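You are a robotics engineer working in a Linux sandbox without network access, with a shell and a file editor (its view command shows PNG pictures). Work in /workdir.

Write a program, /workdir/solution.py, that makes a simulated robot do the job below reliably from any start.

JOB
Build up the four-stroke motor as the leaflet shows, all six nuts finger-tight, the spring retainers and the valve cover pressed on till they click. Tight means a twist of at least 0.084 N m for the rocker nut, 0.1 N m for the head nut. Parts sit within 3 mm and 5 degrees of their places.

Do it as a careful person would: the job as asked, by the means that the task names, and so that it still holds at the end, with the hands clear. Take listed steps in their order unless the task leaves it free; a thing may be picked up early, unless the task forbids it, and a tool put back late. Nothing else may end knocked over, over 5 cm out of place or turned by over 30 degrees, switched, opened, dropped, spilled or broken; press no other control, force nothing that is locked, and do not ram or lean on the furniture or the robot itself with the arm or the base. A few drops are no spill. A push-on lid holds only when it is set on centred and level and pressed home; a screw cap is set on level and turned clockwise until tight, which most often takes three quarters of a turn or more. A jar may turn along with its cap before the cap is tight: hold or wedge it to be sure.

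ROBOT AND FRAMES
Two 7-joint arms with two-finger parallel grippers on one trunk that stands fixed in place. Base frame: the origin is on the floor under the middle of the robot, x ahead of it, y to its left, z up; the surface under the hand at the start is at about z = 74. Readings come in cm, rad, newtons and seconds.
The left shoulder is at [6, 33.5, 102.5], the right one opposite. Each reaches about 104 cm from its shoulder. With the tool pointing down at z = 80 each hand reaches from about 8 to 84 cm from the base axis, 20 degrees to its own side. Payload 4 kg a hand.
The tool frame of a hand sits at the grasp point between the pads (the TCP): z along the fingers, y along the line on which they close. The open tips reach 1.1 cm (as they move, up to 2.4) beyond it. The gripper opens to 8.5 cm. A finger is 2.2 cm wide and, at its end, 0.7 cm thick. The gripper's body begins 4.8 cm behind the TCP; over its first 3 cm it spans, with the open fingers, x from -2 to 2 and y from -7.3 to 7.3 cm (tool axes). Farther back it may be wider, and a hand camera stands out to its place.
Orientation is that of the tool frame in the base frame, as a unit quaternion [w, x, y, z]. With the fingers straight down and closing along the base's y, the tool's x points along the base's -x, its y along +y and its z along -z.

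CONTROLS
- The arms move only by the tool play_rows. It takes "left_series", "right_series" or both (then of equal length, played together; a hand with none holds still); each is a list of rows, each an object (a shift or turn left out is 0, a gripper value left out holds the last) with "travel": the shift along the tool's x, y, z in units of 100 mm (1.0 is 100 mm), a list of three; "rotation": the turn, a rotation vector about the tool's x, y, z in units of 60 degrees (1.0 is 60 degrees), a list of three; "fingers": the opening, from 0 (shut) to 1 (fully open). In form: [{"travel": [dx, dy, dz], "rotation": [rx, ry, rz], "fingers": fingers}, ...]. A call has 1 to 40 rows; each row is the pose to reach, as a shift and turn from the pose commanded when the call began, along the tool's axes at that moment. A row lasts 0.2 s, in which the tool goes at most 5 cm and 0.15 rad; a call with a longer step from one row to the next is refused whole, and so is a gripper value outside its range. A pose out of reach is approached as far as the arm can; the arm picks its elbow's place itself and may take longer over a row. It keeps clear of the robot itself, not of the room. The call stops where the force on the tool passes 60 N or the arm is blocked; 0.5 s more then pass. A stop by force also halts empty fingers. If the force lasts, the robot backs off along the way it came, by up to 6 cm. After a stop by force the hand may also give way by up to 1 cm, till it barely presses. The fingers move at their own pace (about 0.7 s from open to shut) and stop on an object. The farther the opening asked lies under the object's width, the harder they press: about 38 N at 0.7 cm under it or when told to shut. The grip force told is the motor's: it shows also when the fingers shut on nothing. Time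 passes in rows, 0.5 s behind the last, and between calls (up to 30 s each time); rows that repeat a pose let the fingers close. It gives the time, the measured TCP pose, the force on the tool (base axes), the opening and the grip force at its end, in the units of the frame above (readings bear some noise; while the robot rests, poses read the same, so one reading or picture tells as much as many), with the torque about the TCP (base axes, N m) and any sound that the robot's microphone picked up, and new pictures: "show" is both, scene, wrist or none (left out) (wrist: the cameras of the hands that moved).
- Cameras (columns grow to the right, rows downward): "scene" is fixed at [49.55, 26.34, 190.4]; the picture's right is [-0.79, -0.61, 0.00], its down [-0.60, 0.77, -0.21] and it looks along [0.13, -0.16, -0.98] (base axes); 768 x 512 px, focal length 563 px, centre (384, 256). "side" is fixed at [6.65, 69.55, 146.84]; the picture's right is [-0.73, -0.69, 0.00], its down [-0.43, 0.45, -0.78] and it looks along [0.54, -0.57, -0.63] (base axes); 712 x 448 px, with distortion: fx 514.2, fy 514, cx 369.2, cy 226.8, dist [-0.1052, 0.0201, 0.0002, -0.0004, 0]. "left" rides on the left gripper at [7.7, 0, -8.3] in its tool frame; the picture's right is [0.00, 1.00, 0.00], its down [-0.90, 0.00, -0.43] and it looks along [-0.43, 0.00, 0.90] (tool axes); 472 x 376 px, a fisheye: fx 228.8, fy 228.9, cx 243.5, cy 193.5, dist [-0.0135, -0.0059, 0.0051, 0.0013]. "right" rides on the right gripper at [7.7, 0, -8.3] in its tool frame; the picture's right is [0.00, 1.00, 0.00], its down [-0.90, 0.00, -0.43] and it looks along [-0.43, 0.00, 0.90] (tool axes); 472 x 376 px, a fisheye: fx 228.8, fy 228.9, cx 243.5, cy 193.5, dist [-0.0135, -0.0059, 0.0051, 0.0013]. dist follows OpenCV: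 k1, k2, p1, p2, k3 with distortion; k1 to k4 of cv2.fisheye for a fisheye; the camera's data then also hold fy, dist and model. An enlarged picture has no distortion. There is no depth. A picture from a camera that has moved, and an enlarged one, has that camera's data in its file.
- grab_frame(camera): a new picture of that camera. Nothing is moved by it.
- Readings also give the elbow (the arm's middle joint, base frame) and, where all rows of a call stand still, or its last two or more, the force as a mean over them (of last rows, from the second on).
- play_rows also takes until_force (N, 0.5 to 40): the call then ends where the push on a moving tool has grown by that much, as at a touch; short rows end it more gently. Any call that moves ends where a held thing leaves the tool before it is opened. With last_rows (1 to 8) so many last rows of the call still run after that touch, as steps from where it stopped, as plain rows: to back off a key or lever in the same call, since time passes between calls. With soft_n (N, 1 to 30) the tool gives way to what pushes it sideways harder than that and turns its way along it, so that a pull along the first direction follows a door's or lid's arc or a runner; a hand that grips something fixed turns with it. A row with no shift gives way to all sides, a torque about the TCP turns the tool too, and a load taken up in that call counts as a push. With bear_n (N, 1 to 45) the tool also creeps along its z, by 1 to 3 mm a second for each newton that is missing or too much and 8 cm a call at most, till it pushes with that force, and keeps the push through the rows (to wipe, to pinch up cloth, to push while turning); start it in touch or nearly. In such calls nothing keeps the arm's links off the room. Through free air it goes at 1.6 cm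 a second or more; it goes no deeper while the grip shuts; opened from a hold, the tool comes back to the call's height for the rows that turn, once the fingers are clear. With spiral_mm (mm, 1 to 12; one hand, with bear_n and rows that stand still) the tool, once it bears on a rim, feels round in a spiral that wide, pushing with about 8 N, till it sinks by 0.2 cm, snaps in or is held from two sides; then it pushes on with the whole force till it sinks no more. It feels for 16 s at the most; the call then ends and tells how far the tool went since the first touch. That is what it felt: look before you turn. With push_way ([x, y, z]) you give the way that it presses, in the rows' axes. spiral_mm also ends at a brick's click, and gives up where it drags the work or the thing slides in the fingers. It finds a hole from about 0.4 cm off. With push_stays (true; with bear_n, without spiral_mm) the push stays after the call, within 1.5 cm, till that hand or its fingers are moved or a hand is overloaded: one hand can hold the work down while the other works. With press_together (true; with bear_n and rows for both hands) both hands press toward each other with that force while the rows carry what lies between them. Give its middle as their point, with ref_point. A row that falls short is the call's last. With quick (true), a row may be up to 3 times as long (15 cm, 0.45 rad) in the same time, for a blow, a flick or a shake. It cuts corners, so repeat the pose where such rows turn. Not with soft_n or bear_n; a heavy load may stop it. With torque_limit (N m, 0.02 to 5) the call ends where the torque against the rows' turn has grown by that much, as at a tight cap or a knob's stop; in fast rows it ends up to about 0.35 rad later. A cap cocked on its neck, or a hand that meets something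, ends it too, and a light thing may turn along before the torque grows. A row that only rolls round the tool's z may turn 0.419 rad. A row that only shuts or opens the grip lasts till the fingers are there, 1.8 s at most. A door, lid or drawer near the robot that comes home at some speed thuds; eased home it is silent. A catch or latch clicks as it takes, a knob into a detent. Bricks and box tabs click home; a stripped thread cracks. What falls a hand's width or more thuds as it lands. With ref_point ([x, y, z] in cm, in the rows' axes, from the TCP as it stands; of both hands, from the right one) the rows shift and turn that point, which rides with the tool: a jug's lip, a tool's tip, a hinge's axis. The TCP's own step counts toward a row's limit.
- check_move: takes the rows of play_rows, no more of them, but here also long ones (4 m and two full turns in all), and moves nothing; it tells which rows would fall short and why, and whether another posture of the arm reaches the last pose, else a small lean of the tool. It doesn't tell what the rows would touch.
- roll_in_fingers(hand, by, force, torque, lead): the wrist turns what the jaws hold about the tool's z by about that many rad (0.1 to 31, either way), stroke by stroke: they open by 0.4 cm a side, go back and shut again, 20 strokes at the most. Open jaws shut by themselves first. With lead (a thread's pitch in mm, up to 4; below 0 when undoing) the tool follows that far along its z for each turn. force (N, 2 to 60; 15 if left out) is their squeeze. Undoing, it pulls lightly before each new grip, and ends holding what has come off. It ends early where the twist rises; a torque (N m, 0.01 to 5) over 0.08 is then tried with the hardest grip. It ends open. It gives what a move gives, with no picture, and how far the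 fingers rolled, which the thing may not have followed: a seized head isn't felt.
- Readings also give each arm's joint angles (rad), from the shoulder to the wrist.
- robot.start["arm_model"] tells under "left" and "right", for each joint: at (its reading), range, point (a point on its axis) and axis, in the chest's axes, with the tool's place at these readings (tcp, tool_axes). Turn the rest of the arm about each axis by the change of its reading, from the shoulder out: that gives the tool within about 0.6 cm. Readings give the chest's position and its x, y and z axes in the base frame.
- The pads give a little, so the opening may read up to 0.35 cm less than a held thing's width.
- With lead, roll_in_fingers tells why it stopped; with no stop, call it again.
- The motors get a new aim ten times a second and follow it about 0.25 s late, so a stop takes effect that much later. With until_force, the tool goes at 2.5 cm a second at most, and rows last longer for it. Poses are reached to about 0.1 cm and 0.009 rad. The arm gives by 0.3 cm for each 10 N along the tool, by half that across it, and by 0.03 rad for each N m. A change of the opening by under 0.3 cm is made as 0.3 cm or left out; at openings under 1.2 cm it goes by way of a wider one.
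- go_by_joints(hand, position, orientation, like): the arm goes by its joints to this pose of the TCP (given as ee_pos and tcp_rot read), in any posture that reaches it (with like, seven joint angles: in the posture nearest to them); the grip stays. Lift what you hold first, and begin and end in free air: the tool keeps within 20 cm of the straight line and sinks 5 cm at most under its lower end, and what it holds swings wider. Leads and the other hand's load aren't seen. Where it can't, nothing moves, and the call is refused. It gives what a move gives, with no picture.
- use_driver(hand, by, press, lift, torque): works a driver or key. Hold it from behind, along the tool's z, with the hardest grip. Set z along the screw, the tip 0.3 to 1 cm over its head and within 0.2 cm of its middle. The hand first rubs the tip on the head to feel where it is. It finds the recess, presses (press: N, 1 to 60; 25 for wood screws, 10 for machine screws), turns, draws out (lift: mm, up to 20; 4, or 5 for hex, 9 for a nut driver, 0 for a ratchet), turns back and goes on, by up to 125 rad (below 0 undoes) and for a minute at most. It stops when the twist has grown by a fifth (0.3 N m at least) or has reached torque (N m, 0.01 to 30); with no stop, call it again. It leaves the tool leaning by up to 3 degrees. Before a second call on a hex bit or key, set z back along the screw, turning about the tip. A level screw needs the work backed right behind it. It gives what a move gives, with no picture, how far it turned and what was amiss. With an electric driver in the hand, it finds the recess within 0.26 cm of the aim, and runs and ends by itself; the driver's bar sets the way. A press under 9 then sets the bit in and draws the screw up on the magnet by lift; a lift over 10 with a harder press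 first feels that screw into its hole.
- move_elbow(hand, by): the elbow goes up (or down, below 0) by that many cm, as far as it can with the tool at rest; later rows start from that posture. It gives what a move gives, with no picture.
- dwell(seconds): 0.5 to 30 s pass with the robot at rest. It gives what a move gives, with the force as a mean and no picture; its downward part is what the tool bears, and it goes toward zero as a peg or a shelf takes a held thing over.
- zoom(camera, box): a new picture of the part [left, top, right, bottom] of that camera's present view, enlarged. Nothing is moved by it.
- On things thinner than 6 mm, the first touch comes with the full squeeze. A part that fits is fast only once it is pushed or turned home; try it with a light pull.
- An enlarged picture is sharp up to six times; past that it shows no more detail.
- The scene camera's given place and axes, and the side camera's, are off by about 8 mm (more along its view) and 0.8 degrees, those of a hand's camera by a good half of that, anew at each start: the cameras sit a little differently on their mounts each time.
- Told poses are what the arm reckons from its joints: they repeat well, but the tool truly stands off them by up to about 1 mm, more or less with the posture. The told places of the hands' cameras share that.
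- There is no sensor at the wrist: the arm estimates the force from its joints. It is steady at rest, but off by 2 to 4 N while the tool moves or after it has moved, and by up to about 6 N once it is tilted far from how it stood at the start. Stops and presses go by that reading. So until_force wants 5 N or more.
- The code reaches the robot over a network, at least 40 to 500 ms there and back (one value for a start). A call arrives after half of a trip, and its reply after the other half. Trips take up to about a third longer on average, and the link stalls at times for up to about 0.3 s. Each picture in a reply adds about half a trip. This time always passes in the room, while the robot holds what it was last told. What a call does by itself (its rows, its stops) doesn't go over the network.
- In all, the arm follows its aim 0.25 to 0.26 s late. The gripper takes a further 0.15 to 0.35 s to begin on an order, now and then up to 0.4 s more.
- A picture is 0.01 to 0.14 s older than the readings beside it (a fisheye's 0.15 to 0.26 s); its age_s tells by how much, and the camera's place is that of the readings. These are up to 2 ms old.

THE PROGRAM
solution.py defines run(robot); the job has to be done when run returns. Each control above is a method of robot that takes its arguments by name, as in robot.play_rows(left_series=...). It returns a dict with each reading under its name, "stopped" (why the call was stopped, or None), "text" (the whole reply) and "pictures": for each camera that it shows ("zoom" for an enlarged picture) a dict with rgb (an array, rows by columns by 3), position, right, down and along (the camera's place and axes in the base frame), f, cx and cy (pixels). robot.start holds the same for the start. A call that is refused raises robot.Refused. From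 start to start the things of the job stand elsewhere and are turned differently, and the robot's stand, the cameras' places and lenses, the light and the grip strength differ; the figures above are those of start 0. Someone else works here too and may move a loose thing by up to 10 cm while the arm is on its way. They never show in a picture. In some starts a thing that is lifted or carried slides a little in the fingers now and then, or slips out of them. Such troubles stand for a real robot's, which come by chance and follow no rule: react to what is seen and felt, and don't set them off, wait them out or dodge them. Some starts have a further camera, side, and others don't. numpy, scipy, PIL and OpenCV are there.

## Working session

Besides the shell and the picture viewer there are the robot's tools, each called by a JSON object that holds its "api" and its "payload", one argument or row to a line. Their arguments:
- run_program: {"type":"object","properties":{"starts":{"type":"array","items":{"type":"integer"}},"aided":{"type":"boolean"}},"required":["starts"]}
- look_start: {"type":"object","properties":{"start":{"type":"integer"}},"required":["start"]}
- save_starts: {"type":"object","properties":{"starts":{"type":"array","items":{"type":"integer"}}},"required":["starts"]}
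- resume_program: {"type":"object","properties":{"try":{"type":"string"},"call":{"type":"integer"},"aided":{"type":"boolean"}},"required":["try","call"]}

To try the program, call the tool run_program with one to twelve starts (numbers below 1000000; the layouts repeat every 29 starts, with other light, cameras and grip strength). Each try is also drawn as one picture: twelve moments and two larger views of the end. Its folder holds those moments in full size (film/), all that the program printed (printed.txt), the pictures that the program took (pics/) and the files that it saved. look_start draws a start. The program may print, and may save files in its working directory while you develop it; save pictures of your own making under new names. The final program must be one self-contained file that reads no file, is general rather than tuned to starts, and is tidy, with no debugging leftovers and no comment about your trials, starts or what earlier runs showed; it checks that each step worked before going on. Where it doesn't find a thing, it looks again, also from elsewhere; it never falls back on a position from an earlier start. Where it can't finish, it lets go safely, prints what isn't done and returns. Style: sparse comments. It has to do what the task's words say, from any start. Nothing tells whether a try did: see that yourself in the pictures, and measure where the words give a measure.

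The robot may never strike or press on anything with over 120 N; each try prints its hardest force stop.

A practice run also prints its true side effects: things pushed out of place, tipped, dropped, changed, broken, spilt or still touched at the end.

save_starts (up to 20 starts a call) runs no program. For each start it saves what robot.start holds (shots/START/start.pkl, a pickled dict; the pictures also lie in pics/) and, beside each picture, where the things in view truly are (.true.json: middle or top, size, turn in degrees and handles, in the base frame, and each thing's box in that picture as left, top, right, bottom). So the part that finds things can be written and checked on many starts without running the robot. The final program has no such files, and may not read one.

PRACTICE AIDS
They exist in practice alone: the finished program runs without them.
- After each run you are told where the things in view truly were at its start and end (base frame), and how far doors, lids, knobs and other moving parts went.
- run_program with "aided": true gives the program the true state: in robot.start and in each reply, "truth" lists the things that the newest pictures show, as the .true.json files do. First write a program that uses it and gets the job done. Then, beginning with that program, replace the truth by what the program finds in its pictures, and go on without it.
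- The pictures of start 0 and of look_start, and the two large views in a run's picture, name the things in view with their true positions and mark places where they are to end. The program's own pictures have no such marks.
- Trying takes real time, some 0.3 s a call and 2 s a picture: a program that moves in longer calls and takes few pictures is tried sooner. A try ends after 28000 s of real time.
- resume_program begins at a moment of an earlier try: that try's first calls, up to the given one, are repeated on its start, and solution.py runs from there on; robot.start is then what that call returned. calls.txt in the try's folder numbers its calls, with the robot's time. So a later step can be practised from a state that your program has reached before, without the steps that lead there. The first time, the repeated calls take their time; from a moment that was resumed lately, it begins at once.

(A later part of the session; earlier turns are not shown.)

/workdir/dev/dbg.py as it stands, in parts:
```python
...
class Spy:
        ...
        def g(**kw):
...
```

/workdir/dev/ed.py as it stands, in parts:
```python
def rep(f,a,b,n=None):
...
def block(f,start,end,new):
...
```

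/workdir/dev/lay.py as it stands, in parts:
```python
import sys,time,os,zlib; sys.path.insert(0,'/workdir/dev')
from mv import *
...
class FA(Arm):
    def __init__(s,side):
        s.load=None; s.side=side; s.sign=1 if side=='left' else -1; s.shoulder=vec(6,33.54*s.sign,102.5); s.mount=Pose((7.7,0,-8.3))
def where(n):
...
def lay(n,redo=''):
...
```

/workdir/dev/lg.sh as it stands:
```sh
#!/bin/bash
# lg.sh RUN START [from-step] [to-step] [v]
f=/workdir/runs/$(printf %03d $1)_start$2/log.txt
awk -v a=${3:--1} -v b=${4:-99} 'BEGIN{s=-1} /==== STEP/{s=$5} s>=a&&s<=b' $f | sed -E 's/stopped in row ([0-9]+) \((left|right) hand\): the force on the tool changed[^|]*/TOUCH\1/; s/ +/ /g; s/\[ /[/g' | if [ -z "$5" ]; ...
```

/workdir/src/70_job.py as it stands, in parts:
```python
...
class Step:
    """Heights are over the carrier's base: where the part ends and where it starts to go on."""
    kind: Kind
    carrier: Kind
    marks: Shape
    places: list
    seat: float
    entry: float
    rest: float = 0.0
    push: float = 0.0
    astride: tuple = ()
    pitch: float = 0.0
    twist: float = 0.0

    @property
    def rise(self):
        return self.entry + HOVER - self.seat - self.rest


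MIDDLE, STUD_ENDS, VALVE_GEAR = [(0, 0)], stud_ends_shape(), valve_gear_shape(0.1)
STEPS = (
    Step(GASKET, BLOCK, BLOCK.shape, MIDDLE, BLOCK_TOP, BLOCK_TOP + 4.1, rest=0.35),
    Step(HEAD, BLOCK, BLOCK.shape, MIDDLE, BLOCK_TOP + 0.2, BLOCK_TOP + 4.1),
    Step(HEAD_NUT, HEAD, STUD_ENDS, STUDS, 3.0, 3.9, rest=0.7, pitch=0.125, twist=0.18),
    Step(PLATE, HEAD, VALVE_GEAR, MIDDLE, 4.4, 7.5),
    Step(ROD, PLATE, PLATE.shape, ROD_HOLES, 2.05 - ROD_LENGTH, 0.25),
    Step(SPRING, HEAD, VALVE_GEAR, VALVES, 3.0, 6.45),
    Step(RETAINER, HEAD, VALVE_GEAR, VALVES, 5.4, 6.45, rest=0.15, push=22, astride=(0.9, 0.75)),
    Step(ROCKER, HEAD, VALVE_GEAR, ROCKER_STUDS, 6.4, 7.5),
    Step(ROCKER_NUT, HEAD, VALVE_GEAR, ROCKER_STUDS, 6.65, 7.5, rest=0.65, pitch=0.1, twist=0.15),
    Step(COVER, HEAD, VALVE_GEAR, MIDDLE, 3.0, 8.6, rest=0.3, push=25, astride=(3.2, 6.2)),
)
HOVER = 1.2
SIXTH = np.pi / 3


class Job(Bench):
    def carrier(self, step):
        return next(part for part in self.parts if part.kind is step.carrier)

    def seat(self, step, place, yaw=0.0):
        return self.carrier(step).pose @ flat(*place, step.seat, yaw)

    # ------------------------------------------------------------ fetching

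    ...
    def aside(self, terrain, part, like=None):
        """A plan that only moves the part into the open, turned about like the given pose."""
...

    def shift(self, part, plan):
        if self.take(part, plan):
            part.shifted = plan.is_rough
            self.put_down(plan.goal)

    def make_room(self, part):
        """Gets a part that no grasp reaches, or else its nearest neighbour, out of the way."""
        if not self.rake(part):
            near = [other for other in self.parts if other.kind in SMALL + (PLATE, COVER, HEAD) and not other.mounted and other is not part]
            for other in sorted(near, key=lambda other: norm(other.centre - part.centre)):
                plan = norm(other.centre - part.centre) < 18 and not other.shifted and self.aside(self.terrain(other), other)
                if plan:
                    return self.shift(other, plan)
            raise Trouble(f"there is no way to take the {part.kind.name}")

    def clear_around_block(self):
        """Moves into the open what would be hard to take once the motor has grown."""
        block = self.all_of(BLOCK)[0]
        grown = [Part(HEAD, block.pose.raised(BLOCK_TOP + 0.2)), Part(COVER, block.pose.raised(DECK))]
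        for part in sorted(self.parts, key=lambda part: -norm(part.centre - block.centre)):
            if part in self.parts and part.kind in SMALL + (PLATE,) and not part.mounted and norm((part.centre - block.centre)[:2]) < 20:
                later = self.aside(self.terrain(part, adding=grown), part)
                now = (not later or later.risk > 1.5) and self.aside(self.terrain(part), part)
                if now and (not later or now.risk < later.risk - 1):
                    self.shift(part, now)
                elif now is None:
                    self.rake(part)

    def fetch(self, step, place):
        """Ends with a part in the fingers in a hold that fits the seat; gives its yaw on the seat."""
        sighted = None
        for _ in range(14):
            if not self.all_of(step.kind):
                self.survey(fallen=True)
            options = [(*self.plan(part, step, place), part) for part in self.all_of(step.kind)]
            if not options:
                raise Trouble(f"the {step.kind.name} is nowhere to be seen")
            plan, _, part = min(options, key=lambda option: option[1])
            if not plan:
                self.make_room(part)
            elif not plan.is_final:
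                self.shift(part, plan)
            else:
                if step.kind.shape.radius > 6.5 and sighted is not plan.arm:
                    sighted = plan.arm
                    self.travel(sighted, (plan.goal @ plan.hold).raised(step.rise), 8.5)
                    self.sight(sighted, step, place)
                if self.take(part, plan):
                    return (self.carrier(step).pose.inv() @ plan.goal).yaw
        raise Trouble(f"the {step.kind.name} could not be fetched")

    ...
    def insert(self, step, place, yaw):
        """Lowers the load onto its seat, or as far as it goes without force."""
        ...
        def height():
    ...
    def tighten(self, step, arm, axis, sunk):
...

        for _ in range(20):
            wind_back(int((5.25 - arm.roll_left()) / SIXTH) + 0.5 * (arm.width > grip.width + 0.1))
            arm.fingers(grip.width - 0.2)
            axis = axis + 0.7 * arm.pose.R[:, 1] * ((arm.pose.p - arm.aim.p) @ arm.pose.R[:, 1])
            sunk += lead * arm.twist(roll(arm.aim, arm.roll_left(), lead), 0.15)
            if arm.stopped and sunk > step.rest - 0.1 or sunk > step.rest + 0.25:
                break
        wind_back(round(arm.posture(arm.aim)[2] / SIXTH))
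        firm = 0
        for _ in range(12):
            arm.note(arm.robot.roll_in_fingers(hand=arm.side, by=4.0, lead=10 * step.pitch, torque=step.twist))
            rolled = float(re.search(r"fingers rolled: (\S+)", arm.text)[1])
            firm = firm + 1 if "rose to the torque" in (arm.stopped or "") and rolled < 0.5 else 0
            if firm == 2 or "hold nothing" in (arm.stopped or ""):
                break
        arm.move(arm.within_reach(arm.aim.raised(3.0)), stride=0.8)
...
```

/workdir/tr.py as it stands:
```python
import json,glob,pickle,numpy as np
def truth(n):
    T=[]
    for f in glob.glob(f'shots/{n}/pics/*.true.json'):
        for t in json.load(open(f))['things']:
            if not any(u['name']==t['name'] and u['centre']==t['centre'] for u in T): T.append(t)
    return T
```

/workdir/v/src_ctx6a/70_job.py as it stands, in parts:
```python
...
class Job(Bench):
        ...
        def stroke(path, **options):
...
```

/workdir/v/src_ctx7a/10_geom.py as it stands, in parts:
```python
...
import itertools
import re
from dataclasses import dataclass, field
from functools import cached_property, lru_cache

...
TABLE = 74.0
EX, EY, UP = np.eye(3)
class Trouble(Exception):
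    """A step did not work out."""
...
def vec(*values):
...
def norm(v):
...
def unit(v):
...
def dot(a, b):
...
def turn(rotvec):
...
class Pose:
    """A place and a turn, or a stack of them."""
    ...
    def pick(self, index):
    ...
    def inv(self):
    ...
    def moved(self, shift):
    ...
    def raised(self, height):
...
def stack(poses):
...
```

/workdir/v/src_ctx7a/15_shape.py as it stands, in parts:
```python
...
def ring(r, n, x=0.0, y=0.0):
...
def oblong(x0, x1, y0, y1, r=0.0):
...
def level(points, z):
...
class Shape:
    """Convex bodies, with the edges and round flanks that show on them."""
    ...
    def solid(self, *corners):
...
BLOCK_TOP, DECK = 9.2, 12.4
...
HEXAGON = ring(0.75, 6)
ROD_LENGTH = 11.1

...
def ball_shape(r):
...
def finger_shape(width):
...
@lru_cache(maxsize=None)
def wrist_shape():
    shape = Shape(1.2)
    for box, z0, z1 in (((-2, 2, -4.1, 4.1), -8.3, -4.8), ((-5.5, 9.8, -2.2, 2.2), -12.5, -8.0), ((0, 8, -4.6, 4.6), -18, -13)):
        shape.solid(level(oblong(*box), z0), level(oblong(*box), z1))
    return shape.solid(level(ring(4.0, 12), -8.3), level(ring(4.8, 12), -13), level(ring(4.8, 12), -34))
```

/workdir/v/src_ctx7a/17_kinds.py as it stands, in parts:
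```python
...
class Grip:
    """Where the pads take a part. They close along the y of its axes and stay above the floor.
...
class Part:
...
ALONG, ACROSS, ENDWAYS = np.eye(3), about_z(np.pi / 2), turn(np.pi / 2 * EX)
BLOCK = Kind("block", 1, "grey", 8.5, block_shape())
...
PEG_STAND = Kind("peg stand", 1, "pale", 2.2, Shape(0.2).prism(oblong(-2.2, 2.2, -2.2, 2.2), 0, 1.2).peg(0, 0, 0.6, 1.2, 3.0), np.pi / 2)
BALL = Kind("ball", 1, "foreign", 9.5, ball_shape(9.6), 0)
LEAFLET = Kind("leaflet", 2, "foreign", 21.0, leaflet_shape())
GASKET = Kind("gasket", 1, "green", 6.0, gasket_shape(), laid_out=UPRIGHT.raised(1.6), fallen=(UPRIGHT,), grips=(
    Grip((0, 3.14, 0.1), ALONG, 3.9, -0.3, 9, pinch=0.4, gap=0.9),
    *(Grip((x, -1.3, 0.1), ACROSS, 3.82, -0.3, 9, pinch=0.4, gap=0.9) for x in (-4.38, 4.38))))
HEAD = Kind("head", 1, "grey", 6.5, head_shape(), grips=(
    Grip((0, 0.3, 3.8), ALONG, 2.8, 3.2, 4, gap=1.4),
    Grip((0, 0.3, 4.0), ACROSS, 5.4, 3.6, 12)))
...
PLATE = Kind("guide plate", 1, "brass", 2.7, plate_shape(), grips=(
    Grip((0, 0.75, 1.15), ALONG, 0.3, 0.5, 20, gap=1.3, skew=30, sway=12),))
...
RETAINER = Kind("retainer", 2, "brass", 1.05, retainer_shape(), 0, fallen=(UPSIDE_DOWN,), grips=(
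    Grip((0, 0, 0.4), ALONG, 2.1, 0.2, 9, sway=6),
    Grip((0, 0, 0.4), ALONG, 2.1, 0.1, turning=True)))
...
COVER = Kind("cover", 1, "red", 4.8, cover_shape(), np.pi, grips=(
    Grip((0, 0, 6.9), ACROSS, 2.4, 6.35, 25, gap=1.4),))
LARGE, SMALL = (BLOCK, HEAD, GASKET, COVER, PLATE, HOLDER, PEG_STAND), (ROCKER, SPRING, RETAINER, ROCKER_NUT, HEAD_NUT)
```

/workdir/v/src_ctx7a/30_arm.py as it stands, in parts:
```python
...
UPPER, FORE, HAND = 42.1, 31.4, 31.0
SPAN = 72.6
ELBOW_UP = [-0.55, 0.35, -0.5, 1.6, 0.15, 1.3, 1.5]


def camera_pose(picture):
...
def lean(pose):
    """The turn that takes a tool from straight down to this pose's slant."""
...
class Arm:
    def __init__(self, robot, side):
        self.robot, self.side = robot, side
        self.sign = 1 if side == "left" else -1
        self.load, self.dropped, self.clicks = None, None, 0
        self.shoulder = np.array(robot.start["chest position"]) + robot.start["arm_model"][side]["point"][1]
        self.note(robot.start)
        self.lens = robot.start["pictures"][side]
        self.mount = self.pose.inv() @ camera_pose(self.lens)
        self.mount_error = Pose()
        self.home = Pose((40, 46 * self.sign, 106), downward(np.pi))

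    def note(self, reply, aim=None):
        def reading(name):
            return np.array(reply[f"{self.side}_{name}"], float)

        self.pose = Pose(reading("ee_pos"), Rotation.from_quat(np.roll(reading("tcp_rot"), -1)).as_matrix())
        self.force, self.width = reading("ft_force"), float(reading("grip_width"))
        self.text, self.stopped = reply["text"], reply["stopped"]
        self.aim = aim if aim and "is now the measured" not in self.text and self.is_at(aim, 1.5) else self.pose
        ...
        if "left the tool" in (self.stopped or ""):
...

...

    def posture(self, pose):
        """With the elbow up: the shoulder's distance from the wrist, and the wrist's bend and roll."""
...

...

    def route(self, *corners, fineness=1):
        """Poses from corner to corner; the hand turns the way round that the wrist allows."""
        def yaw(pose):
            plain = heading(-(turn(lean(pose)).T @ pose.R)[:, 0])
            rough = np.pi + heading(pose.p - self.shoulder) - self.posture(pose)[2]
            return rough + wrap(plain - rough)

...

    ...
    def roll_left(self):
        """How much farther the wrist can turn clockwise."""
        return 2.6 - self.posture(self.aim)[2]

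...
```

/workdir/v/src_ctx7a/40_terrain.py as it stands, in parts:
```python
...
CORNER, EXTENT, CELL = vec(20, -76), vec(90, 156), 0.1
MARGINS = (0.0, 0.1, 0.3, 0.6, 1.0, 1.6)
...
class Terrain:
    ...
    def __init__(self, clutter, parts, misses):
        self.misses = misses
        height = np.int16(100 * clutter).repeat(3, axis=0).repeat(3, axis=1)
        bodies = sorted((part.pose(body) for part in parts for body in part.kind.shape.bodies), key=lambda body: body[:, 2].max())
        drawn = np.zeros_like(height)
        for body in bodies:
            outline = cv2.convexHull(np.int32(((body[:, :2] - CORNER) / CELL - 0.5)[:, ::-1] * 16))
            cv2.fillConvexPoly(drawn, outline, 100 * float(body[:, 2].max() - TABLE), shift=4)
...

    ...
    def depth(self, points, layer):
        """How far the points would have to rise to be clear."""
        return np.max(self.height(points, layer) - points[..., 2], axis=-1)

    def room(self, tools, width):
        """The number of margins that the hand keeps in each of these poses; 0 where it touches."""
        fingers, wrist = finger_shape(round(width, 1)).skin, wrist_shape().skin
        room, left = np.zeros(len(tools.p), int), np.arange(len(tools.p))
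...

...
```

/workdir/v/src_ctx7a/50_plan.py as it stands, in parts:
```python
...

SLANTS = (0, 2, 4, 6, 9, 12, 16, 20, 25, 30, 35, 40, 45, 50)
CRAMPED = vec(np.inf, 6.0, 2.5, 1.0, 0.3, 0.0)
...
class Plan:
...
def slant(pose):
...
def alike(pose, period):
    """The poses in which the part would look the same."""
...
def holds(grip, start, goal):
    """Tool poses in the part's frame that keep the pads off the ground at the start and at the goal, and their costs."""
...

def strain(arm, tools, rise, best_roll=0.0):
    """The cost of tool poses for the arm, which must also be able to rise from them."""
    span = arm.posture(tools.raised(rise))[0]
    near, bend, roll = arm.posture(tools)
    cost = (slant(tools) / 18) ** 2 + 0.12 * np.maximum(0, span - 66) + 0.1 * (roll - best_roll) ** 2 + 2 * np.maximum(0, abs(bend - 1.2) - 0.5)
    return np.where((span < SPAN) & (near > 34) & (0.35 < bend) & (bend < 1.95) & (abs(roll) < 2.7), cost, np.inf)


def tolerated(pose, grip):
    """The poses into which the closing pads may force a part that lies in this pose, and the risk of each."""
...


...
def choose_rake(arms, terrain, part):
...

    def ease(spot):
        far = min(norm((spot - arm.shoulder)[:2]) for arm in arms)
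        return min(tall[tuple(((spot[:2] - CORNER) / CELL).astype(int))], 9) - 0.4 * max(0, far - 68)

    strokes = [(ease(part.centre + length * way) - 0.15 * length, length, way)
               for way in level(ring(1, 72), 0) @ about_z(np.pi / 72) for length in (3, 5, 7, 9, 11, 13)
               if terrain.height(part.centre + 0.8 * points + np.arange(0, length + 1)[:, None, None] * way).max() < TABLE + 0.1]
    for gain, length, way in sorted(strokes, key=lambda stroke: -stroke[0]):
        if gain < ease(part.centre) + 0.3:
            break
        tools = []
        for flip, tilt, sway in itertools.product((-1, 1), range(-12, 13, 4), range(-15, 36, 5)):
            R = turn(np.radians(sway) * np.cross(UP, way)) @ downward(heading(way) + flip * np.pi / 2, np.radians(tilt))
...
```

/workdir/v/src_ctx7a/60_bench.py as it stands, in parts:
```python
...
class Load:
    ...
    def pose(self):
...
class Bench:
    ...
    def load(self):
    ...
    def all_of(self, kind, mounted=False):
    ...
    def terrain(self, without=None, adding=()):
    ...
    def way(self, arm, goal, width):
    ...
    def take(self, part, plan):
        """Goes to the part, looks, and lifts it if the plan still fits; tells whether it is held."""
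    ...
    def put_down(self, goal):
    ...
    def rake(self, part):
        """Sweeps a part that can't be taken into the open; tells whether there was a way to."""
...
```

```bash
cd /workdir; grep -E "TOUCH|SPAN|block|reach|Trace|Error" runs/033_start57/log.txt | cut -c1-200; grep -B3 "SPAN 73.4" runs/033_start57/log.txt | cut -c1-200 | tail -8
```

```text
[136 97s] block [67.    2.08 74.  ] r[  0.    0.  -90.2]
[144 114s] TOUCH h 1.35 [-0.07 -2.53  1.32] [ 0.5 -0.8  0.1]
[152 130s] TOUCH h 2.3 [-0.05 -1.94  2.32] [-0.1 -0.8  1.1]
[161 147s] TOUCH h 3.3 [-0.   -1.85  3.29] [ 1.2 -0.5  0.3]
[166 160s] SPAN 72.6 72.45146009417101 [-0.04 -0.02 -0.02] [-0.25  0.27 -0.24] [ 0.  -0.4  0.7]
[168 163s] SPAN 72.6 72.59363579959852 [0.04 0.2  0.37] [-0.02 -0.62 -0.13] [-1.6  1.5  5.5]
[170 166s] SPAN 72.6 72.58932938519146 [-0.07 -0.16 -0.4 ] [ 0.17  0.16 -0.1 ] [0.  0.3 0.1]
[172 168s] SPAN 72.9 72.761431043201 [-0.02  0.    0.01] [-0.11  0.05 -0.12] [ 0.9 -0.3  2.2]
[174 170s] SPAN 72.9 72.74859595605596 [0.07 0.16 0.35] [-0.19 -0.78 -0.03] [-0.5  1.7  5.5]
[176 173s] SPAN 72.9 72.89932670928928 [-0.03 -0.17 -0.39] [-0.03  0.19 -0.11] [0.9 0.2 0.5]
[178 175s] SPAN 73.1 73.07134557495381 [-0.06  0.    0.02] [-0.09 -0.27 -0.01] [ 1.3 -0.4  0.9]
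[180 178s] SPAN 73.1 73.05855945314913 [0.06 0.21 0.41] [-0.38 -0.64 -0.04] [-1.1  2.1  5.5]
[182 180s] SPAN 73.1 73.05432496927241 [-0.13 -0.26 -0.4 ] [0.04 0.37 0.01] [ 1.5 -0.2  2.1]
[184 182s] SPAN 73.25 73.22627226926507 [ 0.    0.02 -0.01] [-0.02  0.03 -0.  ] [ 0.8 -1.4  0.3]
[186 185s] SPAN 73.25 73.21355489469418 [0.07 0.23 0.46] [-0.2  -0.81 -0.03] [-1.8  1.7  5.8]
[188 187s] SPAN 73.25 73.20931781601335 [-0.06 -0.21 -0.46] [0.11 0.09 0.01] [ 1.2 -0.3  0.4]
[190 189s] SPAN 73.4 73.38117360934434 [ 0.01 -0.05  0.01] [ 0.18  0.1  -0.1 ] [ 0.2 -0.2  0.2]
[192 192s] SPAN 73.4 73.36855424042832 [0.17 0.26 0.47] [-0.35 -0.51 -0.03] [-1.5  0.3  6.1]
[194 194s] SPAN 73.4 73.3643014212866 [-0.15 -0.26 -0.46] [0.07 0.39 0.01] [1.2 0.2 0. ]
[190 189s]    . dwell [ 79.51 -14.05  84.01] e [ 0.01 -0.05  0.01] 
[190 189s] SPAN 73.4 73.38117360934434 [ 0.01 -0.05  0.01] [ 0.18  0.1  -0.1 ] [ 0.2 -0.2  0.2]
[191 191s]    . r 5   [ 80.17 -13.23  82.47] e [0.17 0.27 0.47] F [-1.8  0.2  6.2] M0.07 w 2.01 0.0 q [ 0.2  1.3 -0.2  0.2  0.2  1.4 -0.3] 
[192 192s]    . dwell [ 80.17 -13.24  82.47] e [0.17 0.26 0.47] 
[192 192s] SPAN 73.4 73.36855424042832 [0.17 0.26 0.47] [-0.35 -0.51 -0.03] [-1.5  0.3  6.1]
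[193 194s]    . r 4   [ 79.86 -13.76  83.57] e [-0.14 -0.26 -0.43] F [1.3 0.3 0.2] M-0.05 w 2.01 0.0 q [ 0.2  1.3 -0.2  0.3  0.2  1.4 -0.3] 
[194 194s]    . dwell [ 79.85 -13.76  83.54] e [-0.15 -0.26 -0.46] 
[194 194s] SPAN 73.4 73.3643014212866 [-0.15 -0.26 -0.46] [0.07 0.39 0.01] [1.2 0.2 0. ]
```

```bash
cd /workdir
python - <<'E'
import pickle,numpy as np
np.set_printoptions(precision=2,suppress=True)
for n in range(0,29,3):
    s=pickle.load(open(f'/workdir/shots/{n}/start.pkl','rb'))
    o=[]
    for side in ('left','right'):
        m=s['arm_model'][side]; P=np.array(m['point']); A=np.array(m['axis']); q=np.array(m['at'])
        z=np.array(m['tool_axes']); tcp=np.array(m['tcp'])
        sh=P[1]; w=tcp-31*np.array([0,0,-1.]) if abs(abs(z[2][2])-1)<.01 else P[5]
        o.append((sh+s['chest position'],round(np.linalg.norm(P[5]-sh)-np.sqrt(42.1**2+31.4**2+2*42.1*31.4*np.cos(q[3])),2),round(np.linalg.norm(P[5]-tcp),2)))
    print(n,o,np.array(s['chest axes']).round(3).ravel()[[1,2,5]])
E
```

```text
0 [(array([  6.  ,  33.55, 102.49]), np.float64(-0.19), np.float64(30.95)), (array([  5.91, -33.52, 102.49]), np.float64(-0.22), np.float64(30.95))] [0. 0. 0.]
3 [(array([  5.94,  33.53, 102.47]), np.float64(-0.2), np.float64(30.95)), (array([  5.85, -33.52, 102.47]), np.float64(-0.25), np.float64(30.95))] [-0.  0.  0.]
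6 [(array([  6.02,  33.54, 102.47]), np.float64(-0.2), np.float64(30.95)), (array([  5.97, -33.54, 102.47]), np.float64(-0.19), np.float64(30.95))] [-0.  0.  0.]
9 [(array([  5.92,  33.53, 102.49]), np.float64(-0.17), np.float64(30.95)), (array([  6.03, -33.54, 102.49]), np.float64(-0.18), np.float64(30.95))] [-0.  0.  0.]
12 [(array([  6.06,  33.53, 102.47]), np.float64(-0.16), np.float64(30.95)), (array([  5.7 , -33.45, 102.47]), np.float64(-0.33), np.float64(30.95))] [-0.  0.  0.]
15 [(array([  5.87,  33.53, 102.47]), np.float64(-0.19), np.float64(30.95)), (array([  6.18, -33.5 , 102.47]), np.float64(-0.11), np.float64(30.95))] [-0.  0.  0.]
18 [(array([  6.1 ,  33.54, 102.48]), np.float64(-0.13), np.float64(30.95)), (array([  5.82, -33.5 , 102.48]), np.float64(-0.29), np.float64(30.95))] [-0.  0.  0.]
21 [(array([  5.78,  33.49, 102.48]), np.float64(-0.26), np.float64(30.95)), (array([  6.03, -33.54, 102.48]), np.float64(-0.16), np.float64(30.95))] [-0.  0.  0.]
24 [(array([  5.96,  33.55, 102.48]), np.float64(-0.2), np.float64(30.95)), (array([  6.14, -33.51, 102.48]), np.float64(-0.11), np.float64(30.95))] [-0.  0.  0.]
27 [(array([  6.3 ,  33.44, 102.48]), np.float64(-0.01), np.float64(30.95)), (array([  5.96, -33.54, 102.48]), np.float64(-0.22), np.float64(30.95))] [0. 0. 0.]
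```

```bash
cd /workdir; cp -r src v/src_ctx8a; cat > /tmp/e.py <<'E'
import sys; sys.path.insert(0,'/workdir/dev')
from ed import *
block('15_shape.py','def wrist_shape','\n\n\n\n' if 0 else None,'''def wrist_shape():
    """The gripper's body with its plug and cameras, and the arm up to the wrist."""
    near, far = Shape(0.8), Shape(1.8)
    near.solid(level(oblong(-2, 2, -2, 2), -4.8), *(level(oblong(-2, 2, -4.2, 4.2), z) for z in (-8.3, -10)))
    near.solid(*(level(ring(3.8, 24), z) for z in (-10, -14))).solid(*(level(oblong(-5.4, -3.4, -1.3, 1.3), z) for z in (-8.6, -12.2)))
    near.solid([(x, y, z) for y in (-1.4, 1.4) for x, z in ((3.7, -11.6), (3.7, -12.8), (6.3, -9.3), (8.4, -8.3), (9.9, -11.2))])
    far.solid(*(level(oblong(3.5, 8, -4.6, 4.6), z) for z in (-13, -18)))
    far.solid(level(ring(3.9, 12), -14), level(ring(4.8, 12), -26), level(ring(4.8, 12), -34))
    return np.vstack([near.skin, far.skin])


''')
rep('40_terrain.py','wrist_shape().skin','wrist_points()')
rep('60_bench.py','wrist_shape().skin','wrist_points()')
rep('15_shape.py','def wrist_shape','def wrist_points')
rep('30_arm.py','SPAN = 72.6','SPAN = 73.2')
rep('30_arm.py','''        self.shoulder = np.array(robot.start["chest position"]) + robot.start["arm_model"][side]["point"][1]
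''','''        first, second = robot.start["arm_model"][side]["point"][:2]
        self.shoulder = vec(*first[:2], second[2]) + robot.start["chest position"]
''')
rep('30_arm.py','''        self.force, self.width = reading("ft_force"), float(reading("grip_width"))
''','''        self.joints, self.width = reading("joint angles"), float(reading("grip_width"))
''')
block('30_arm.py','    def posture(self, pose):','    def route(','''    @property
    def is_tangled(self):
        return bool(np.abs(self.joints[:6:2]).max() > 2.2 or self.joints[1] < 0)

    def posture(self, pose):
        """With the elbow up: the shoulder's distance from the wrist, the wrist's bend and roll, and the upper arm's lean."""
        x, y, z = np.moveaxis(pose.R, -1, 0)
        out = pose.p - HAND * z - self.shoulder
        span = np.linalg.norm(out, axis=-1, keepdims=True)
        along = np.minimum((UPPER ** 2 - FORE ** 2 + span ** 2) / (2 * span), UPPER - 0.1)
        elbow = out * along / span + unit(UP - out * out[..., 2:] / span ** 2) * np.sqrt(UPPER ** 2 - along ** 2)
        forearm = unit(out - elbow)
        hinge = np.cross(forearm, z)
        bend = np.arccos(dot(forearm, z)) * np.sign(dot(hinge, np.cross(UP, out)))
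        return Posture(span[..., 0], bend, np.arctan2(-dot(hinge, x), -dot(hinge, y)), dot(elbow, unit(out * (1, 1, 0))) / UPPER)

    def reaches(self, pose):
        posture = self.posture(pose)
        return (34 < posture.span) & (posture.span <= SPAN) & (0.3 < posture.bend) & (posture.bend < 1.93) & (posture.lean > 0.08)

    def within_reach(self, pose, pivot=None):
        """The pose, leant to or from the shoulder about the pivot as far as the arm's joints ask for."""
        if self.reaches(pose):
            return pose
        pivot = pose.p if pivot is None else pivot
        turns = turn(np.outer(np.outer(np.arange(0, 1, 0.005), (1, -1)), unit(np.cross(pose.p - self.shoulder, UP))))
        leant = Pose(pivot + turns @ (pose.p - pivot), turns @ pose.R)
        return leant.pick(np.argmax(self.reaches(leant)))

''')
rep('30_arm.py','''ELBOW_UP = [-0.55, 0.35, -0.5, 1.6, 0.15, 1.3, 1.5]
''','''ELBOW_UP = [-0.55, 0.35, -0.5, 1.6, 0.15, 1.3, 1.5]
Posture = namedtuple("Posture", "span bend roll lean")
''')
rep('10_geom.py','import re\n','import re\nfrom collections import namedtuple\n')
rep('30_arm.py','self.posture(pose)[2]','self.posture(pose).roll')
rep('30_arm.py','self.posture(self.aim)[2]','self.posture(self.aim).roll')
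rep('70_job.py','arm.posture(arm.aim)[2]','arm.posture(arm.aim).roll')
block('50_plan.py','def strain(','def tolerated','''def strain(arm, tools, rise, best_roll=0.0):
    """The cost of tool poses for the arm, which must also be able to rise from them."""
    span, bend, roll, _ = arm.posture(tools)
    cost = (slant(tools) / 18) ** 2 + 0.12 * np.maximum(0, span - 66) + 0.1 * (roll - best_roll) ** 2 + 2 * np.maximum(0, abs(bend - 1.2) - 0.5)
    return np.where(arm.reaches(tools) & arm.reaches(tools.raised(rise)) & (abs(roll) < 2.7), cost, np.inf)


''')
rep('40_terrain.py','''        self.misses = misses
''','''        self.misses, self.balls = misses, [part.pose.p for part in parts if part.kind is BALL]
''')
rep('40_terrain.py','''        bodies = sorted((part.pose(body) for part in parts for body in part.kind.shape.bodies), key=lambda body: body[:, 2].max())
        drawn = np.zeros_like(height)
        for body in bodies:
''','''        bodies = [part.pose(body) for part in parts if part.kind is not BALL for body in part.kind.shape.bodies]
        drawn = np.zeros_like(height)
        for body in sorted(bodies, key=lambda body: body[:, 2].max()):
''')
rep('40_terrain.py','''        """How far the points would have to rise to be clear."""
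        return np.max(self.height(points, layer) - points[..., 2], axis=-1)
''','''        """How far the points would have to rise to be clear. Low down, there is room under a ball."""
        depth = self.height(points, layer) - points[..., 2]
        for centre in self.balls:
            x, y, z = np.moveaxis(points - centre, -1, 0)
            half = np.sqrt(np.maximum(0, (BALL_RADIUS + 0.2 + MARGINS[layer]) ** 2 - x * x - y * y))
            depth = np.where((half > 0) & (z + 4 > -half), np.maximum(depth, half - z), depth)
        return depth.max(axis=-1)
''')
rep('15_shape.py','ROD_LENGTH = 11.1','ROD_LENGTH, BALL_RADIUS = 11.1, 9.6')
rep('17_kinds.py','ball_shape(9.6)','ball_shape(BALL_RADIUS)')
rep('50_plan.py','''        return min(tall[tuple(((spot[:2] - CORNER) / CELL).astype(int))], 9) - 0.4 * max(0, far - 68)
''','''        gaps = [tall[tuple(((spot[:2] - CORNER) / CELL).astype(int))]] + [norm((spot - ball)[:2]) - BALL_RADIUS for ball in terrain.balls]
        return min(*gaps, 9) - 0.4 * max(0, far - 68)
''')
rep('17_kinds.py','Grip((0, 0, 0.4), ALONG, 2.1, 0.2, 9, sway=6)','Grip((0, 0, 0.4), ALONG, 2.1, 0.2, 9)')
E
python /tmp/e.py; sed -i 's/s.shoulder=vec(6,33.54\*s.sign,102.5)/s.shoulder=vec(6,33*s.sign,102.5)/' dev/lay.py; grep -n "\.force" src/*.py; head -8 dev/ov.py; cd dev; python -c "
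from lay import *
print(len(wrist_points()), len(finger_shape(2.0).skin))"; cd ..; time bash dev/dry.sh "[1,14,15,16,28,3]"
```

```text
import sys; sys.path.insert(0,'/workdir/dev')
from sv import *
g5=pickle.load(open('/workdir/v/g5.pkl','rb'))
def cal(c):
    h=np.array([g5['%s%d'%(c['side'][0].upper(),i)] for i in range(6)]); v=view(c); v.pose=v.pose@Pose(h[:3],turn(h[3:])); return v
def draw(v,items,k=2,im=None,gamma=.7):
    if im is None: im=cv2.resize((255*(v.rgb/255.)**gamma).astype(np.uint8),None,fx=k,fy=k,interpolation=cv2.INTER_CUBIC)
    for shape,pose,*sc in items:
1094 4346
1 retainer(62,7)l SH c9 r6.0 g0 s0/0; RAKE retainer(75,-1) None; |; head nut(75,6)l SH c4 r1.0 g0 s12/12; head nut(77,-22)r SH c6 r2.5 g0 s20/20; spring(76,-28)r SH c5 r1.0 g0 s20/20; RAKE retainer(75,-1) None; rocker(78,-10)r SH c7 r2.2 g0 s20/20; RAKE retainer(75,-1) None; rocker(64,-15)r SH c4 r1.0 g1 s15/15; RAKE retainer(75,-1) None; FAIL there is no way to take the retainer [[75.0, -1.0]]; rocker nut(71,-44)r SH c1 r0.0 g1 s0/0; rocker nut(55,5)r SH c1 r0.0 g2 s0/0; 39s
3 RAKE retainer(75,2) ([-7.2, -6.0, 0.0], 28); head nut(64,23)l SH c2 r1.0 g0 s9/9; head nut(70,2)l SH c4 r2.8 g0 s13/6; retainer(58,8)l SH c3 r1.0 g0 s0/0; |; push rod(72,-21)r c8 r0.0 g0 s25/25; push rod(72,-16)r c8 r0.0 g0 s20/20; rocker nut(83,-28)r SH c4 r1.8 g1 s12/10; 11s
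14 RAKE retainer(76,3) ([2.0, 11.2, 0.0], 20); |; push rod(76,-33)r c7 r0.0 g0 s20/20; RAKE retainer(85,-33) ([-10.7, -3.9, 0.0], 20); rocker nut(70,-21)r SH c1 r0.0 g2 s5/5; rocker nut(71,18)l SH c4 r0.3 g2 s10/10; 17s
15 rocker nut(74,2)r SH c9 r2.6 g2 s30/30; rocker nut(71,22)l SH c5 r2.5 g1 s0/0; |; push rod(72,-13)l c8 r0.0 g0 s20/20; push rod(72,-18)r c7 r0.0 g0 s16/16; retainer(64,-21)r SH c2 r0.0 g0 s0/0; 10s
16 spring(78,6)l SH c2 r0.0 g0 s9/9; retainer(75,20)l SH c4 r1.0 g0 s2/2; retainer(67,1)r SH c4 r1.0 g0 s4/4; rocker nut(75,15)l SH c6 r2.5 g2 s0/0; |; head nut(72,-2)r SH c1 r0.0 g0 s2/2; push rod(77,-22)r c8 r0.0 g0 s25/25; push rod(77,-18)r c8 r0.0 g0 s20/20; rocker nut(42,-19)l SH c1 r0.0 g2 s0/0; 16s
28 rocker(74,-10)r SH c2 r0.3 g0 s4/4; head nut(78,4)l SH c4 r1.6 g0 s12/12; rocker nut(77,-1)l SH c8 r5.8 g2 s13/5; |; head nut(77,-15)r SH c6 r2.5 g0 s20/20; RAKE retainer(84,-41) ([-10.3, 4.8, 0.0], 21); 17s
real	1m6.901s
user	1m50.093s
sys	0m0.773s
```

```bash
cd /workdir; cat > /tmp/e.py <<'E'
import sys; sys.path.insert(0,'/workdir/dev')
from ed import *
rep('50_plan.py','''    strokes = [(ease(part.centre + length * way) - 0.15 * length, length, way)
''','''    strokes = [(ease(part.centre + length * way) - ease(part.centre), length, way)
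''')
rep('50_plan.py','''    for gain, length, way in sorted(strokes, key=lambda stroke: -stroke[0]):
        if gain < ease(part.centre) + 0.3:
            break
        tools = []
''','''    for _, length, way in sorted((stroke for stroke in strokes if stroke[0] > 0.3), key=lambda stroke: 0.15 * stroke[1] - stroke[0]):
        tools = []
''')
rep('50_plan.py','SLANTS = (0, 2, 4, 6, 9, 12, 16,','SLANTS = (0, 2, 4, 6, 7.5, 9, 12, 16,')
block('70_job.py','    def shift(self, part, plan):','    def fetch(','''    def shift(self, part, plan):
        if self.take(part, plan):
            part.shifted = plan.is_rough
            self.put_down(plan.goal)

    def raked(self, part, plan):
        """Sweeps the part into the open if no grasp reaches it, or if it lies low and the grasp is a poor one."""
        is_low = part.pose(part.kind.shape.corners)[:, 2].max() < TABLE + 1.55
        return part.kind in SMALL and (not plan or plan.risk > 4 and is_low) and self.rake(part)

    def make_room(self, part):
        """Gets the part's nearest neighbour out of the way."""
        near = [other for other in self.parts if other.kind in SMALL + (PLATE, COVER, HEAD) and not other.mounted and other is not part]
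        for other in sorted(near, key=lambda other: norm(other.centre - part.centre)):
            plan = norm(other.centre - part.centre) < 18 and not other.shifted and self.aside(self.terrain(other), other)
            if plan:
                return self.shift(other, plan)
        raise Trouble(f"there is no way to take the {part.kind.name}")

    def clear_around_block(self):
        """Moves into the open what would be hard to take once the motor has grown."""
        block = self.all_of(BLOCK)[0]
        grown = [Part(HEAD, block.pose.raised(BLOCK_TOP + 0.2)), Part(COVER, block.pose.raised(DECK))]

        def cleared(part):
            later = self.aside(self.terrain(part, adding=grown), part)
            if later and later.risk <= 1.5:
                return False
            now = self.aside(self.terrain(part), part)
            if self.raked(part, now):
                return True
            if now and (not later or now.risk < later.risk - 1):
                self.shift(part, now)
                return True
            return False

        for _ in range(5):
            near = [part for part in self.parts if part.kind in SMALL + (PLATE,) and norm((part.centre - block.centre)[:2]) < 20]
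            near.sort(key=lambda part: -norm(part.centre - block.centre))
            if not sum(cleared(part) for part in near if part in self.parts and not part.shifted):
                break

''')
rep('70_job.py','''            if not plan:
                self.make_room(part)
''','''            if self.raked(part, plan):
                continue
            if not plan:
                self.make_room(part)
''')
E
python /tmp/e.py; time bash dev/dry.sh "[1,14,28,3]"
```

```text
1 rocker(64,-15)r SH c5 r1.6 g0 s17/16; RAKE retainer(62,7) ([-7.3, 0.6, 0.0], 12); RAKE retainer(75,-1) ([-0.0, -3.4, 0.0], 16); RAKE retainer(75,-4) ([-0.0, -3.4, 0.0], 6); RAKE retainer(75,-7) None; |; head nut(75,6)l SH c4 r1.0 g0 s12/12; head nut(77,-22)r SH c6 r2.5 g0 s20/20; spring(76,-28)r SH c5 r1.0 g0 s20/20; RAKE retainer(75,-7) None; rocker(78,-10)r SH c7 r2.2 g0 s20/20; RAKE retainer(75,-7) None; FAIL there is no way to take the retainer [[75.0, -7.0]]; rocker nut(71,-44)r SH c1 r0.0 g1 s0/0; rocker nut(55,5)r SH c1 r0.0 g2 s0/0; 39s
3 RAKE retainer(75,2) ([-7.2, -6.0, 0.0], 28); head nut(64,23)l SH c2 r1.0 g0 s9/9; head nut(70,2)l SH c4 r2.8 g0 s13/6; retainer(58,8)l SH c3 r1.0 g0 s0/0; |; push rod(72,-21)r c8 r0.0 g0 s25/25; push rod(72,-16)r c8 r0.0 g0 s20/20; rocker nut(83,-28)r SH c4 r1.8 g1 s12/10; 13s
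14 RAKE retainer(76,3) ([2.0, 11.2, 0.0], 20); |; push rod(76,-33)r c7 r0.0 g0 s20/20; RAKE retainer(85,-33) ([-10.7, -3.9, 0.0], 20); rocker nut(70,-21)r SH c1 r0.0 g2 s5/5; rocker nut(71,18)l SH c4 r0.3 g2 s10/10; 17s
28 rocker(74,-10)r SH c2 r0.3 g0 s4/4; head nut(78,4)l SH c4 r1.6 g0 s12/12; RAKE rocker nut(77,-1) ([-0.0, -5.4, 0.0], 17); rocker nut(77,-6)r SH c6 r3.9 g1 s6/0; |; head nut(77,-15)r SH c6 r2.5 g0 s20/20; RAKE retainer(84,-41) ([-10.3, 4.8, 0.0], 21); 28s
real	1m7.701s
user	1m36.600s
sys	0m1.355s
```

```bash
cd /workdir; W=260 dev/lg.sh 32 51 7 8 | grep -v dwell | cut -c1-250 | head -30; echo; W=260 dev/lg.sh 32 54 7 8 | grep -v dwell | cut -c1-250 | head -30
```

```text
[592 1356s] ==== STEP 7 push rod (-1.9, 2.6) real 1911
[592 1356s] TAKE push rod [72.46 -25.13 80.15] q0.71 right final cost 5.2 risk 1.0 grip 0 slant 4 4 forced 0 roll -2.6 0.2
[595 1363s] locate rod holder q 0.66 d(base) [0.01 -0.02 0. ] d(tool) [-0.01 -0.01 -0. ] r(tool) [-0. 0. 0.2] at [72.25 -27.49 74. ] TRUE push rod [-0.35 -2.31 4.3 ] y-96.0 t2 [74.6, 85.7]
[596 1363s] locate push rod q -1 d(base) [0.02 -0.02 0. ] d(tool) [-0.02 -0.01 -0. ] r(tool) [-0. 0. 0.2] at [72.48 -25.15 74.6 ] TRUE push rod [0.02 0.25 -0.05] y-96.0 t2 [74.6, 85.7]
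[620 1392s] STOCK ball(83,-29)1.00 leaflet(87,13)1.00 leaflet(87,-71)1.00 block(62,-3)0.82 cover(55,24)0.81 peg stand(69,-50)0.81 spring(71,-43)0.89 spring(63,9)0.87 rocker(54,-38)0.85 retainer(65,-31)0.81 rocker(60,-24)0.81 retainer(46,-40)0.80 rock
[620 1392s] NOT TAKEN
[620 1392s] RAKE push rod [76.53 -35.51 74.29]
[620 1392s] RAKED False
[620 1392s] TAKE spring [71.45 -43.27 75.2 ] q0.89 right SHIFT cost 0.6 risk 0.0 grip 0 slant 2 2 forced 0 roll 0.0 -0.0
[623 1406s] locate spring q 0.87 d(base) [0.03 0.02 -0. ] d(tool) [0.02 -0.02 0. ] r(tool) [0. -0. -0.] at [71.48 -43.25 74. ] TRUE blue valve spring [0.02 -0.05 -0. ] y-127.0 t0 [74.0, 76.4]
[630 1421s] gauge spring q 0.82 d(base) [-0.06 0.03 0. ] d(tool) [-0.02 -0.06 -0. ] r(tool) [0.4 0.2 0. ] at [46.02 6.04 75.98] TRUE blue valve spring [0.07 0.07 0.02] y-72.0 t1 [76.0, 78.4]
[635 1430s] RAKE push rod [76.53 -35.51 74.29]
[635 1430s] RAKED False
[635 1430s] TAKE retainer [65.31 -30.58 74.38] q0.81 right SHIFT cost 2.0 risk 0.3 grip 0 slant 0 0 forced 0 roll 1.1 0.1
[638 1438s] locate retainer q 0.79 d(base) [0.04 0. -0. ] d(tool) [0.02 -0.03 0. ] r(tool) [0. 0. -0.] at [65.35 -30.58 74. ] TRUE spring retainer [0.05 -0.02 0.03] y34.0 t0 [74.0, 74.7]
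[645 1452s] gauge retainer q 0.69 d(base) [-0.03 0.03 0.06] d(tool) [0. -0.04 -0.06] r(tool) [-0.1 0.7 0. ] at [36.04 4.08 76.01] TRUE spring retainer [0.06 0.02 -0.08] y139.0 t0 [75.9, 76.7]
[650 1461s] RAKE push rod [76.53 -35.51 74.29]
[650 1461s] RAKED False
[650 1461s] TROUBLE Trouble('there is no way to take the push rod') ['attempt', 'fetch', 'make_room']
[650 1461s] RECOVER
[766 1591s] STOCK ball(83,-29)1.00 leaflet(87,13)1.00 leaflet(87,-71)1.00 block(62,-3)0.82 cover(55,24)0.81 peg stand(69,-50)0.81 spring(63,9)0.87 rocker(54,-38)0.85 rocker(60,-24)0.81 retainer(46,-40)0.80 rocker nut(43,-4)0.59 rod holder(72,-27)0.75
[766 1591s] RAKE push rod [76.53 -35.51 74.29]
[766 1591s] RAKED False
[766 1591s] TROUBLE Trouble('there is no way to take the push rod') ['attempt', 'fetch', 'make_room']
[766 1591s] RECOVER
[882 1730s] STOCK ball(83,-29)1.00 leaflet(87,13)1.00 leaflet(87,-71)1.00 block(62,-3)0.82 cover(55,24)0.81 peg stand(69,-50)0.81 spring(63,9)0.87 rocker(54,-38)0.85 rocker(60,-24)0.81 retainer(46,-40)0.80 rocker nut(43,-4)0.59 rod holder(72,-27)0.75
[882 1730s] RAKE push rod [76.53 -35.51 74.29]
[882 1730s] RAKED False
[882 1730s] TROUBLE Trouble('there is no way to take the push rod') ['attempt', 'fetch', 'make_room']
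[882 1730s] RECOVER

[849 1276s] ==== STEP 7 push rod (-1.9, 2.6) real 1874
[849 1276s] TAKE push rod [71.07 -18.65 80.15] q0.63 right final cost 7.3 risk 0.0 grip 0 slant 20 20 forced 0 roll 1.7 -2.5
[855 1290s] locate rod holder q 0.51 d(base) [-0.02 -0.04 -0. ] d(tool) [0.04 0.01 -0.01] r(tool) [0.1 -0. 0.1] at [70.35 -16.44 74. ] TRUE push rod [-0.65 2.34 4.3 ] y-73.0 t2 [74.6, 85.7]
[856 1290s] locate push rod q 0.74 d(base) [-0.02 -0.04 -0. ] d(tool) [0.04 0.02 -0.01] r(tool) [1.5 -0.5 -0.4] at [71.04 -18.68 74.6 ] TRUE push rod [0.12 -0.1 -0.05] y-73.0 t2 [74.6, 85.7]
[860 1297s] TROUBLE Trouble('the push rod slipped out') ['attempt', 'fetch', 'take', 'follow', 'play', 'note']
[860 1297s] RECOVER
[888 1321s] STOCK ball(83,-12)1.00 leaflet(87,27)1.00 leaflet(87,-56)1.00 block(62,12)0.84 cover(61,52)0.84 peg stand(69,-35)0.73 rod holder(70,-16)0.51 spring(55,-5)0.90 spring(44,-18)0.89 rocker(41,8)0.84 rocker(69,-27)0.82 retainer(53,0)0.82 rocke
[888 1321s] TAKE push rod [69.68 -14.16 80.15] q0.63 right final cost 7.3 risk 0.0 grip 0 slant 20 20 forced 0 roll -1.8 -2.5
[892 1336s] locate rod holder q 0.55 d(base) [-0.1 0.18 -0. ] d(tool) [0.18 0.07 -0.06] r(tool) [0.1 -0. 0.5] at [70.26 -16.26 74. ] TRUE push rod [-0.65 2.16 4.3 ] y-74.0 t2 [74.6, 85.7]
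[893 1336s] locate push rod q 0.57 d(base) [-0.11 0.15 -0. ] d(tool) [0.17 0.04 -0.06] r(tool) [0.6 -1.3 0.3] at [69.57 -14. 74.6 ] TRUE push rod [0.09 -0.21 -0.05] y-74.0 t2 [74.6, 85.7]
[900 1348s] sight guide plate q 0.84 d(base) [-0.2 0.26 0. ] d(tool) [0.14 0.29 -0.05] r(tool) [0. 0. 0.1] at [61.88 12.13 87.8 ] TRUE guide plate [0.17 -0.15 -0.05] y-90.0 t0 [87.8, 89.5]
[901 1348s] gauge push rod q 0.74 d(base) [0.09 0.12 -0.02] d(tool) [-0.1 0.1 0.05] r(tool) [-0.3 -0.6 0.1] at [64.79 13.92 89.22] TRUE push rod [0.18 -0.08 0.03] y-34.0 t1 [89.3, 100.3]
[907 1362s] bottom push rod q -0.0 d(base) [-0.02 -0.03 -0.03] d(tool) [0.03 -0.03 0.02] r(tool) [0.2 0.1 -0.1] at [64.5 14.09 78.64] TRUE push rod [0.12 -0.11 0.01] y-34.0 t0 [78.7, 89.8]
[907 1362s] seat err [0.05 0.03 -0.11]
[911 1367s] check push rod q 0.66 d(base) [0. 0. -0.03] d(tool) [0.01 0. 0.03] r(tool) [-0.1 -0. 0.1] at [64.45 14.07 78.72] TRUE push rod [0.24 -0.15 -0.07] y-34.0 t0 [78.7, 89.8]
[911 1367s] ==== STEP 8 push rod (1.9, 2.6) real 1987
[911 1367s] RAKE push rod [77.35 -18.28 74.29]
[911 1367s] RAKED False
[911 1367s] TAKE rocker [68.71 -27.5 74.6 ] q0.82 right SHIFT cost 0.7 risk 0.0 grip 0 slant 2 2 forced 0 roll -0.8 -0.1
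[915 1376s] locate rocker q 0.86 d(base) [0.03 -0.05 0. ] d(tool) [-0.02 0.05 -0. ] r(tool) [-0. -0. 0.1] at [68.74 -27.54 74. ] TRUE rocker arm [0.06 -0.16 -0. ] y137.0 t0 [74.0, 75.2]
[922 1388s] gauge rocker q 0.84 d(base) [0.01 0.03 -0.02] d(tool) [0.03 -0. 0.02] r(tool) [0.1 -0.5 -0.3] at [35.97 18. 75.97] TRUE rocker arm [0.13 -0.01 0.03] y152.0 t0 [76.0, 77.2]
[927 1396s] RAKE push rod [77.35 -18.28 74.29]
[927 1396s] RAKED False
[927 1396s] TAKE rocker nut [63.17 -26.45 74.65] q0.57 right SHIFT cost 0.5 risk 0.0 grip 1 slant 0 0 forced 0 roll -0.1 -0.1
[930 1402s] locate rocker nut q 0.7 d(base) [0.01 -0.12 -0. ] d(tool) [-0.02 0.12 0. ] r(tool) [-0. 0. -2.1] at [62.27 -26.81 74.65] TRUE rocker nut [0.12 -0.07 -0.05] y-163.0 t90 [74.0, 75.3]
[937 1412s] gauge rocker nut q 0.77 d(base) [-0.02 0.05 0.01] d(tool) [0.01 -0.05 -0.01] r(tool) [-0.1 -1. 0.4] at [51.16 -14.4 76.72] TRUE rocker nut [0.12 -0.06 -0. ] y-41.0 t90 [76.1, 77.4]
[942 1420s] RAKE push rod [77.35 -18.28 74.29]
[942 1420s] RAKED False
[942 1420s] TROUBLE Trouble('there is no way to take the push rod') ['attempt', 'fetch', 'make_room']
[942 1420s] RECOVER
```

```bash
cd /workdir; cat > dev/a2.py <<'E'
from lay import *
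J=lay(1); B=J.all_of(BLOCK)[0]; g=J.all_of(GASKET)[0]; g.pose=B.pose.raised(9.2); print(B.pose.p,B.pose.yaw)
p=[q for q in J.all_of(RETAINER) if q.centre[0]>74][0]; print(p.centre)
T=J.terrain(p); arm=J.arms[1]; grip=RETAINER.grips[0]
for dy in (0,-1.5,-3,-4.5,-6,-8,-10):
    best=[]
    for hold,c in holds(grip,p.pose,p.pose):
        for st in alike(p.pose.moved(dy*EY),0):
            t=st@hold
            if not np.isfinite(strain(arm,stack([t]),2.0)[0]): continue
            bad=[]
            for pts,l,gap in ((wrist_points(),2,.3),(finger_shape(3.1).skin,0,.04)):
                P=t(pts); d=T.height(P,l)-P[:,2]+gap; bad+=list(pts[d>0])
            best.append((len(bad),round(float(slant(t))),round(np.degrees(t.yaw)),(t.inv()(st(vec(0,0,.4)))).round(2).tolist(),np.mean(bad,0).round(1).tolist() if bad else 0))
    print(dy,sorted(best,key=lambda b:b[0])[:3])
E
python dev/a2.py
```

```text
[67.   -3.04 74.  ] -1.5739937216961453
[74.95 -1.34 74.37]
0 []
-1.5 []
-3 [(88, 4, 10, [-0.4, -0.0, 2.28], [-1.8, -5.3, -5.9]), (88, 4, 10, [-0.4, 0.0, 2.28], [-1.8, -5.3, -5.9]), (240, 4, 20, [-0.4, 0.0, 2.28], [-1.6, -4.9, -5.0])]
-4.5 [(1, 4, 0, [-0.4, 0.0, 2.28], [-3.0, 2.3, -10.0]), (1, 4, 0, [-0.4, 0.0, 2.28], [-3.0, 2.3, -10.0]), (5, 4, 170, [0.4, -0.0, 2.28], [2.0, -2.5, -6.1])]
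-6 [(4, 4, 170, [0.4, -0.0, 2.28], [3.6, -1.3, -10.3]), (4, 4, 170, [0.4, -0.0, 2.28], [3.6, -1.3, -10.3]), (9, 4, -10, [-0.4, 0.0, 2.28], [-3.6, 1.3, -10.0])]
-8 [(4, 4, 160, [0.4, -0.0, 2.28], [2.4, -1.3, -4.0]), (4, 4, 160, [0.4, -0.0, 2.28], [2.4, -1.3, -4.0]), (5, 4, 170, [0.4, -0.0, 2.28], [3.6, 0.4, -10.3])]
-10 [(0, 4, 170, [0.4, -0.0, 2.28], 0), (0, 2, 170, [0.0, -0.0, 2.28], 0), (0, 0, -10, [-0.0, -0.0, 2.23], 0)]
```

```bash
cd /workdir; python dev/mv.py 32 51,54,36,41,29,48 'locate:push rod' 4 400
```

```text
(no output)
```

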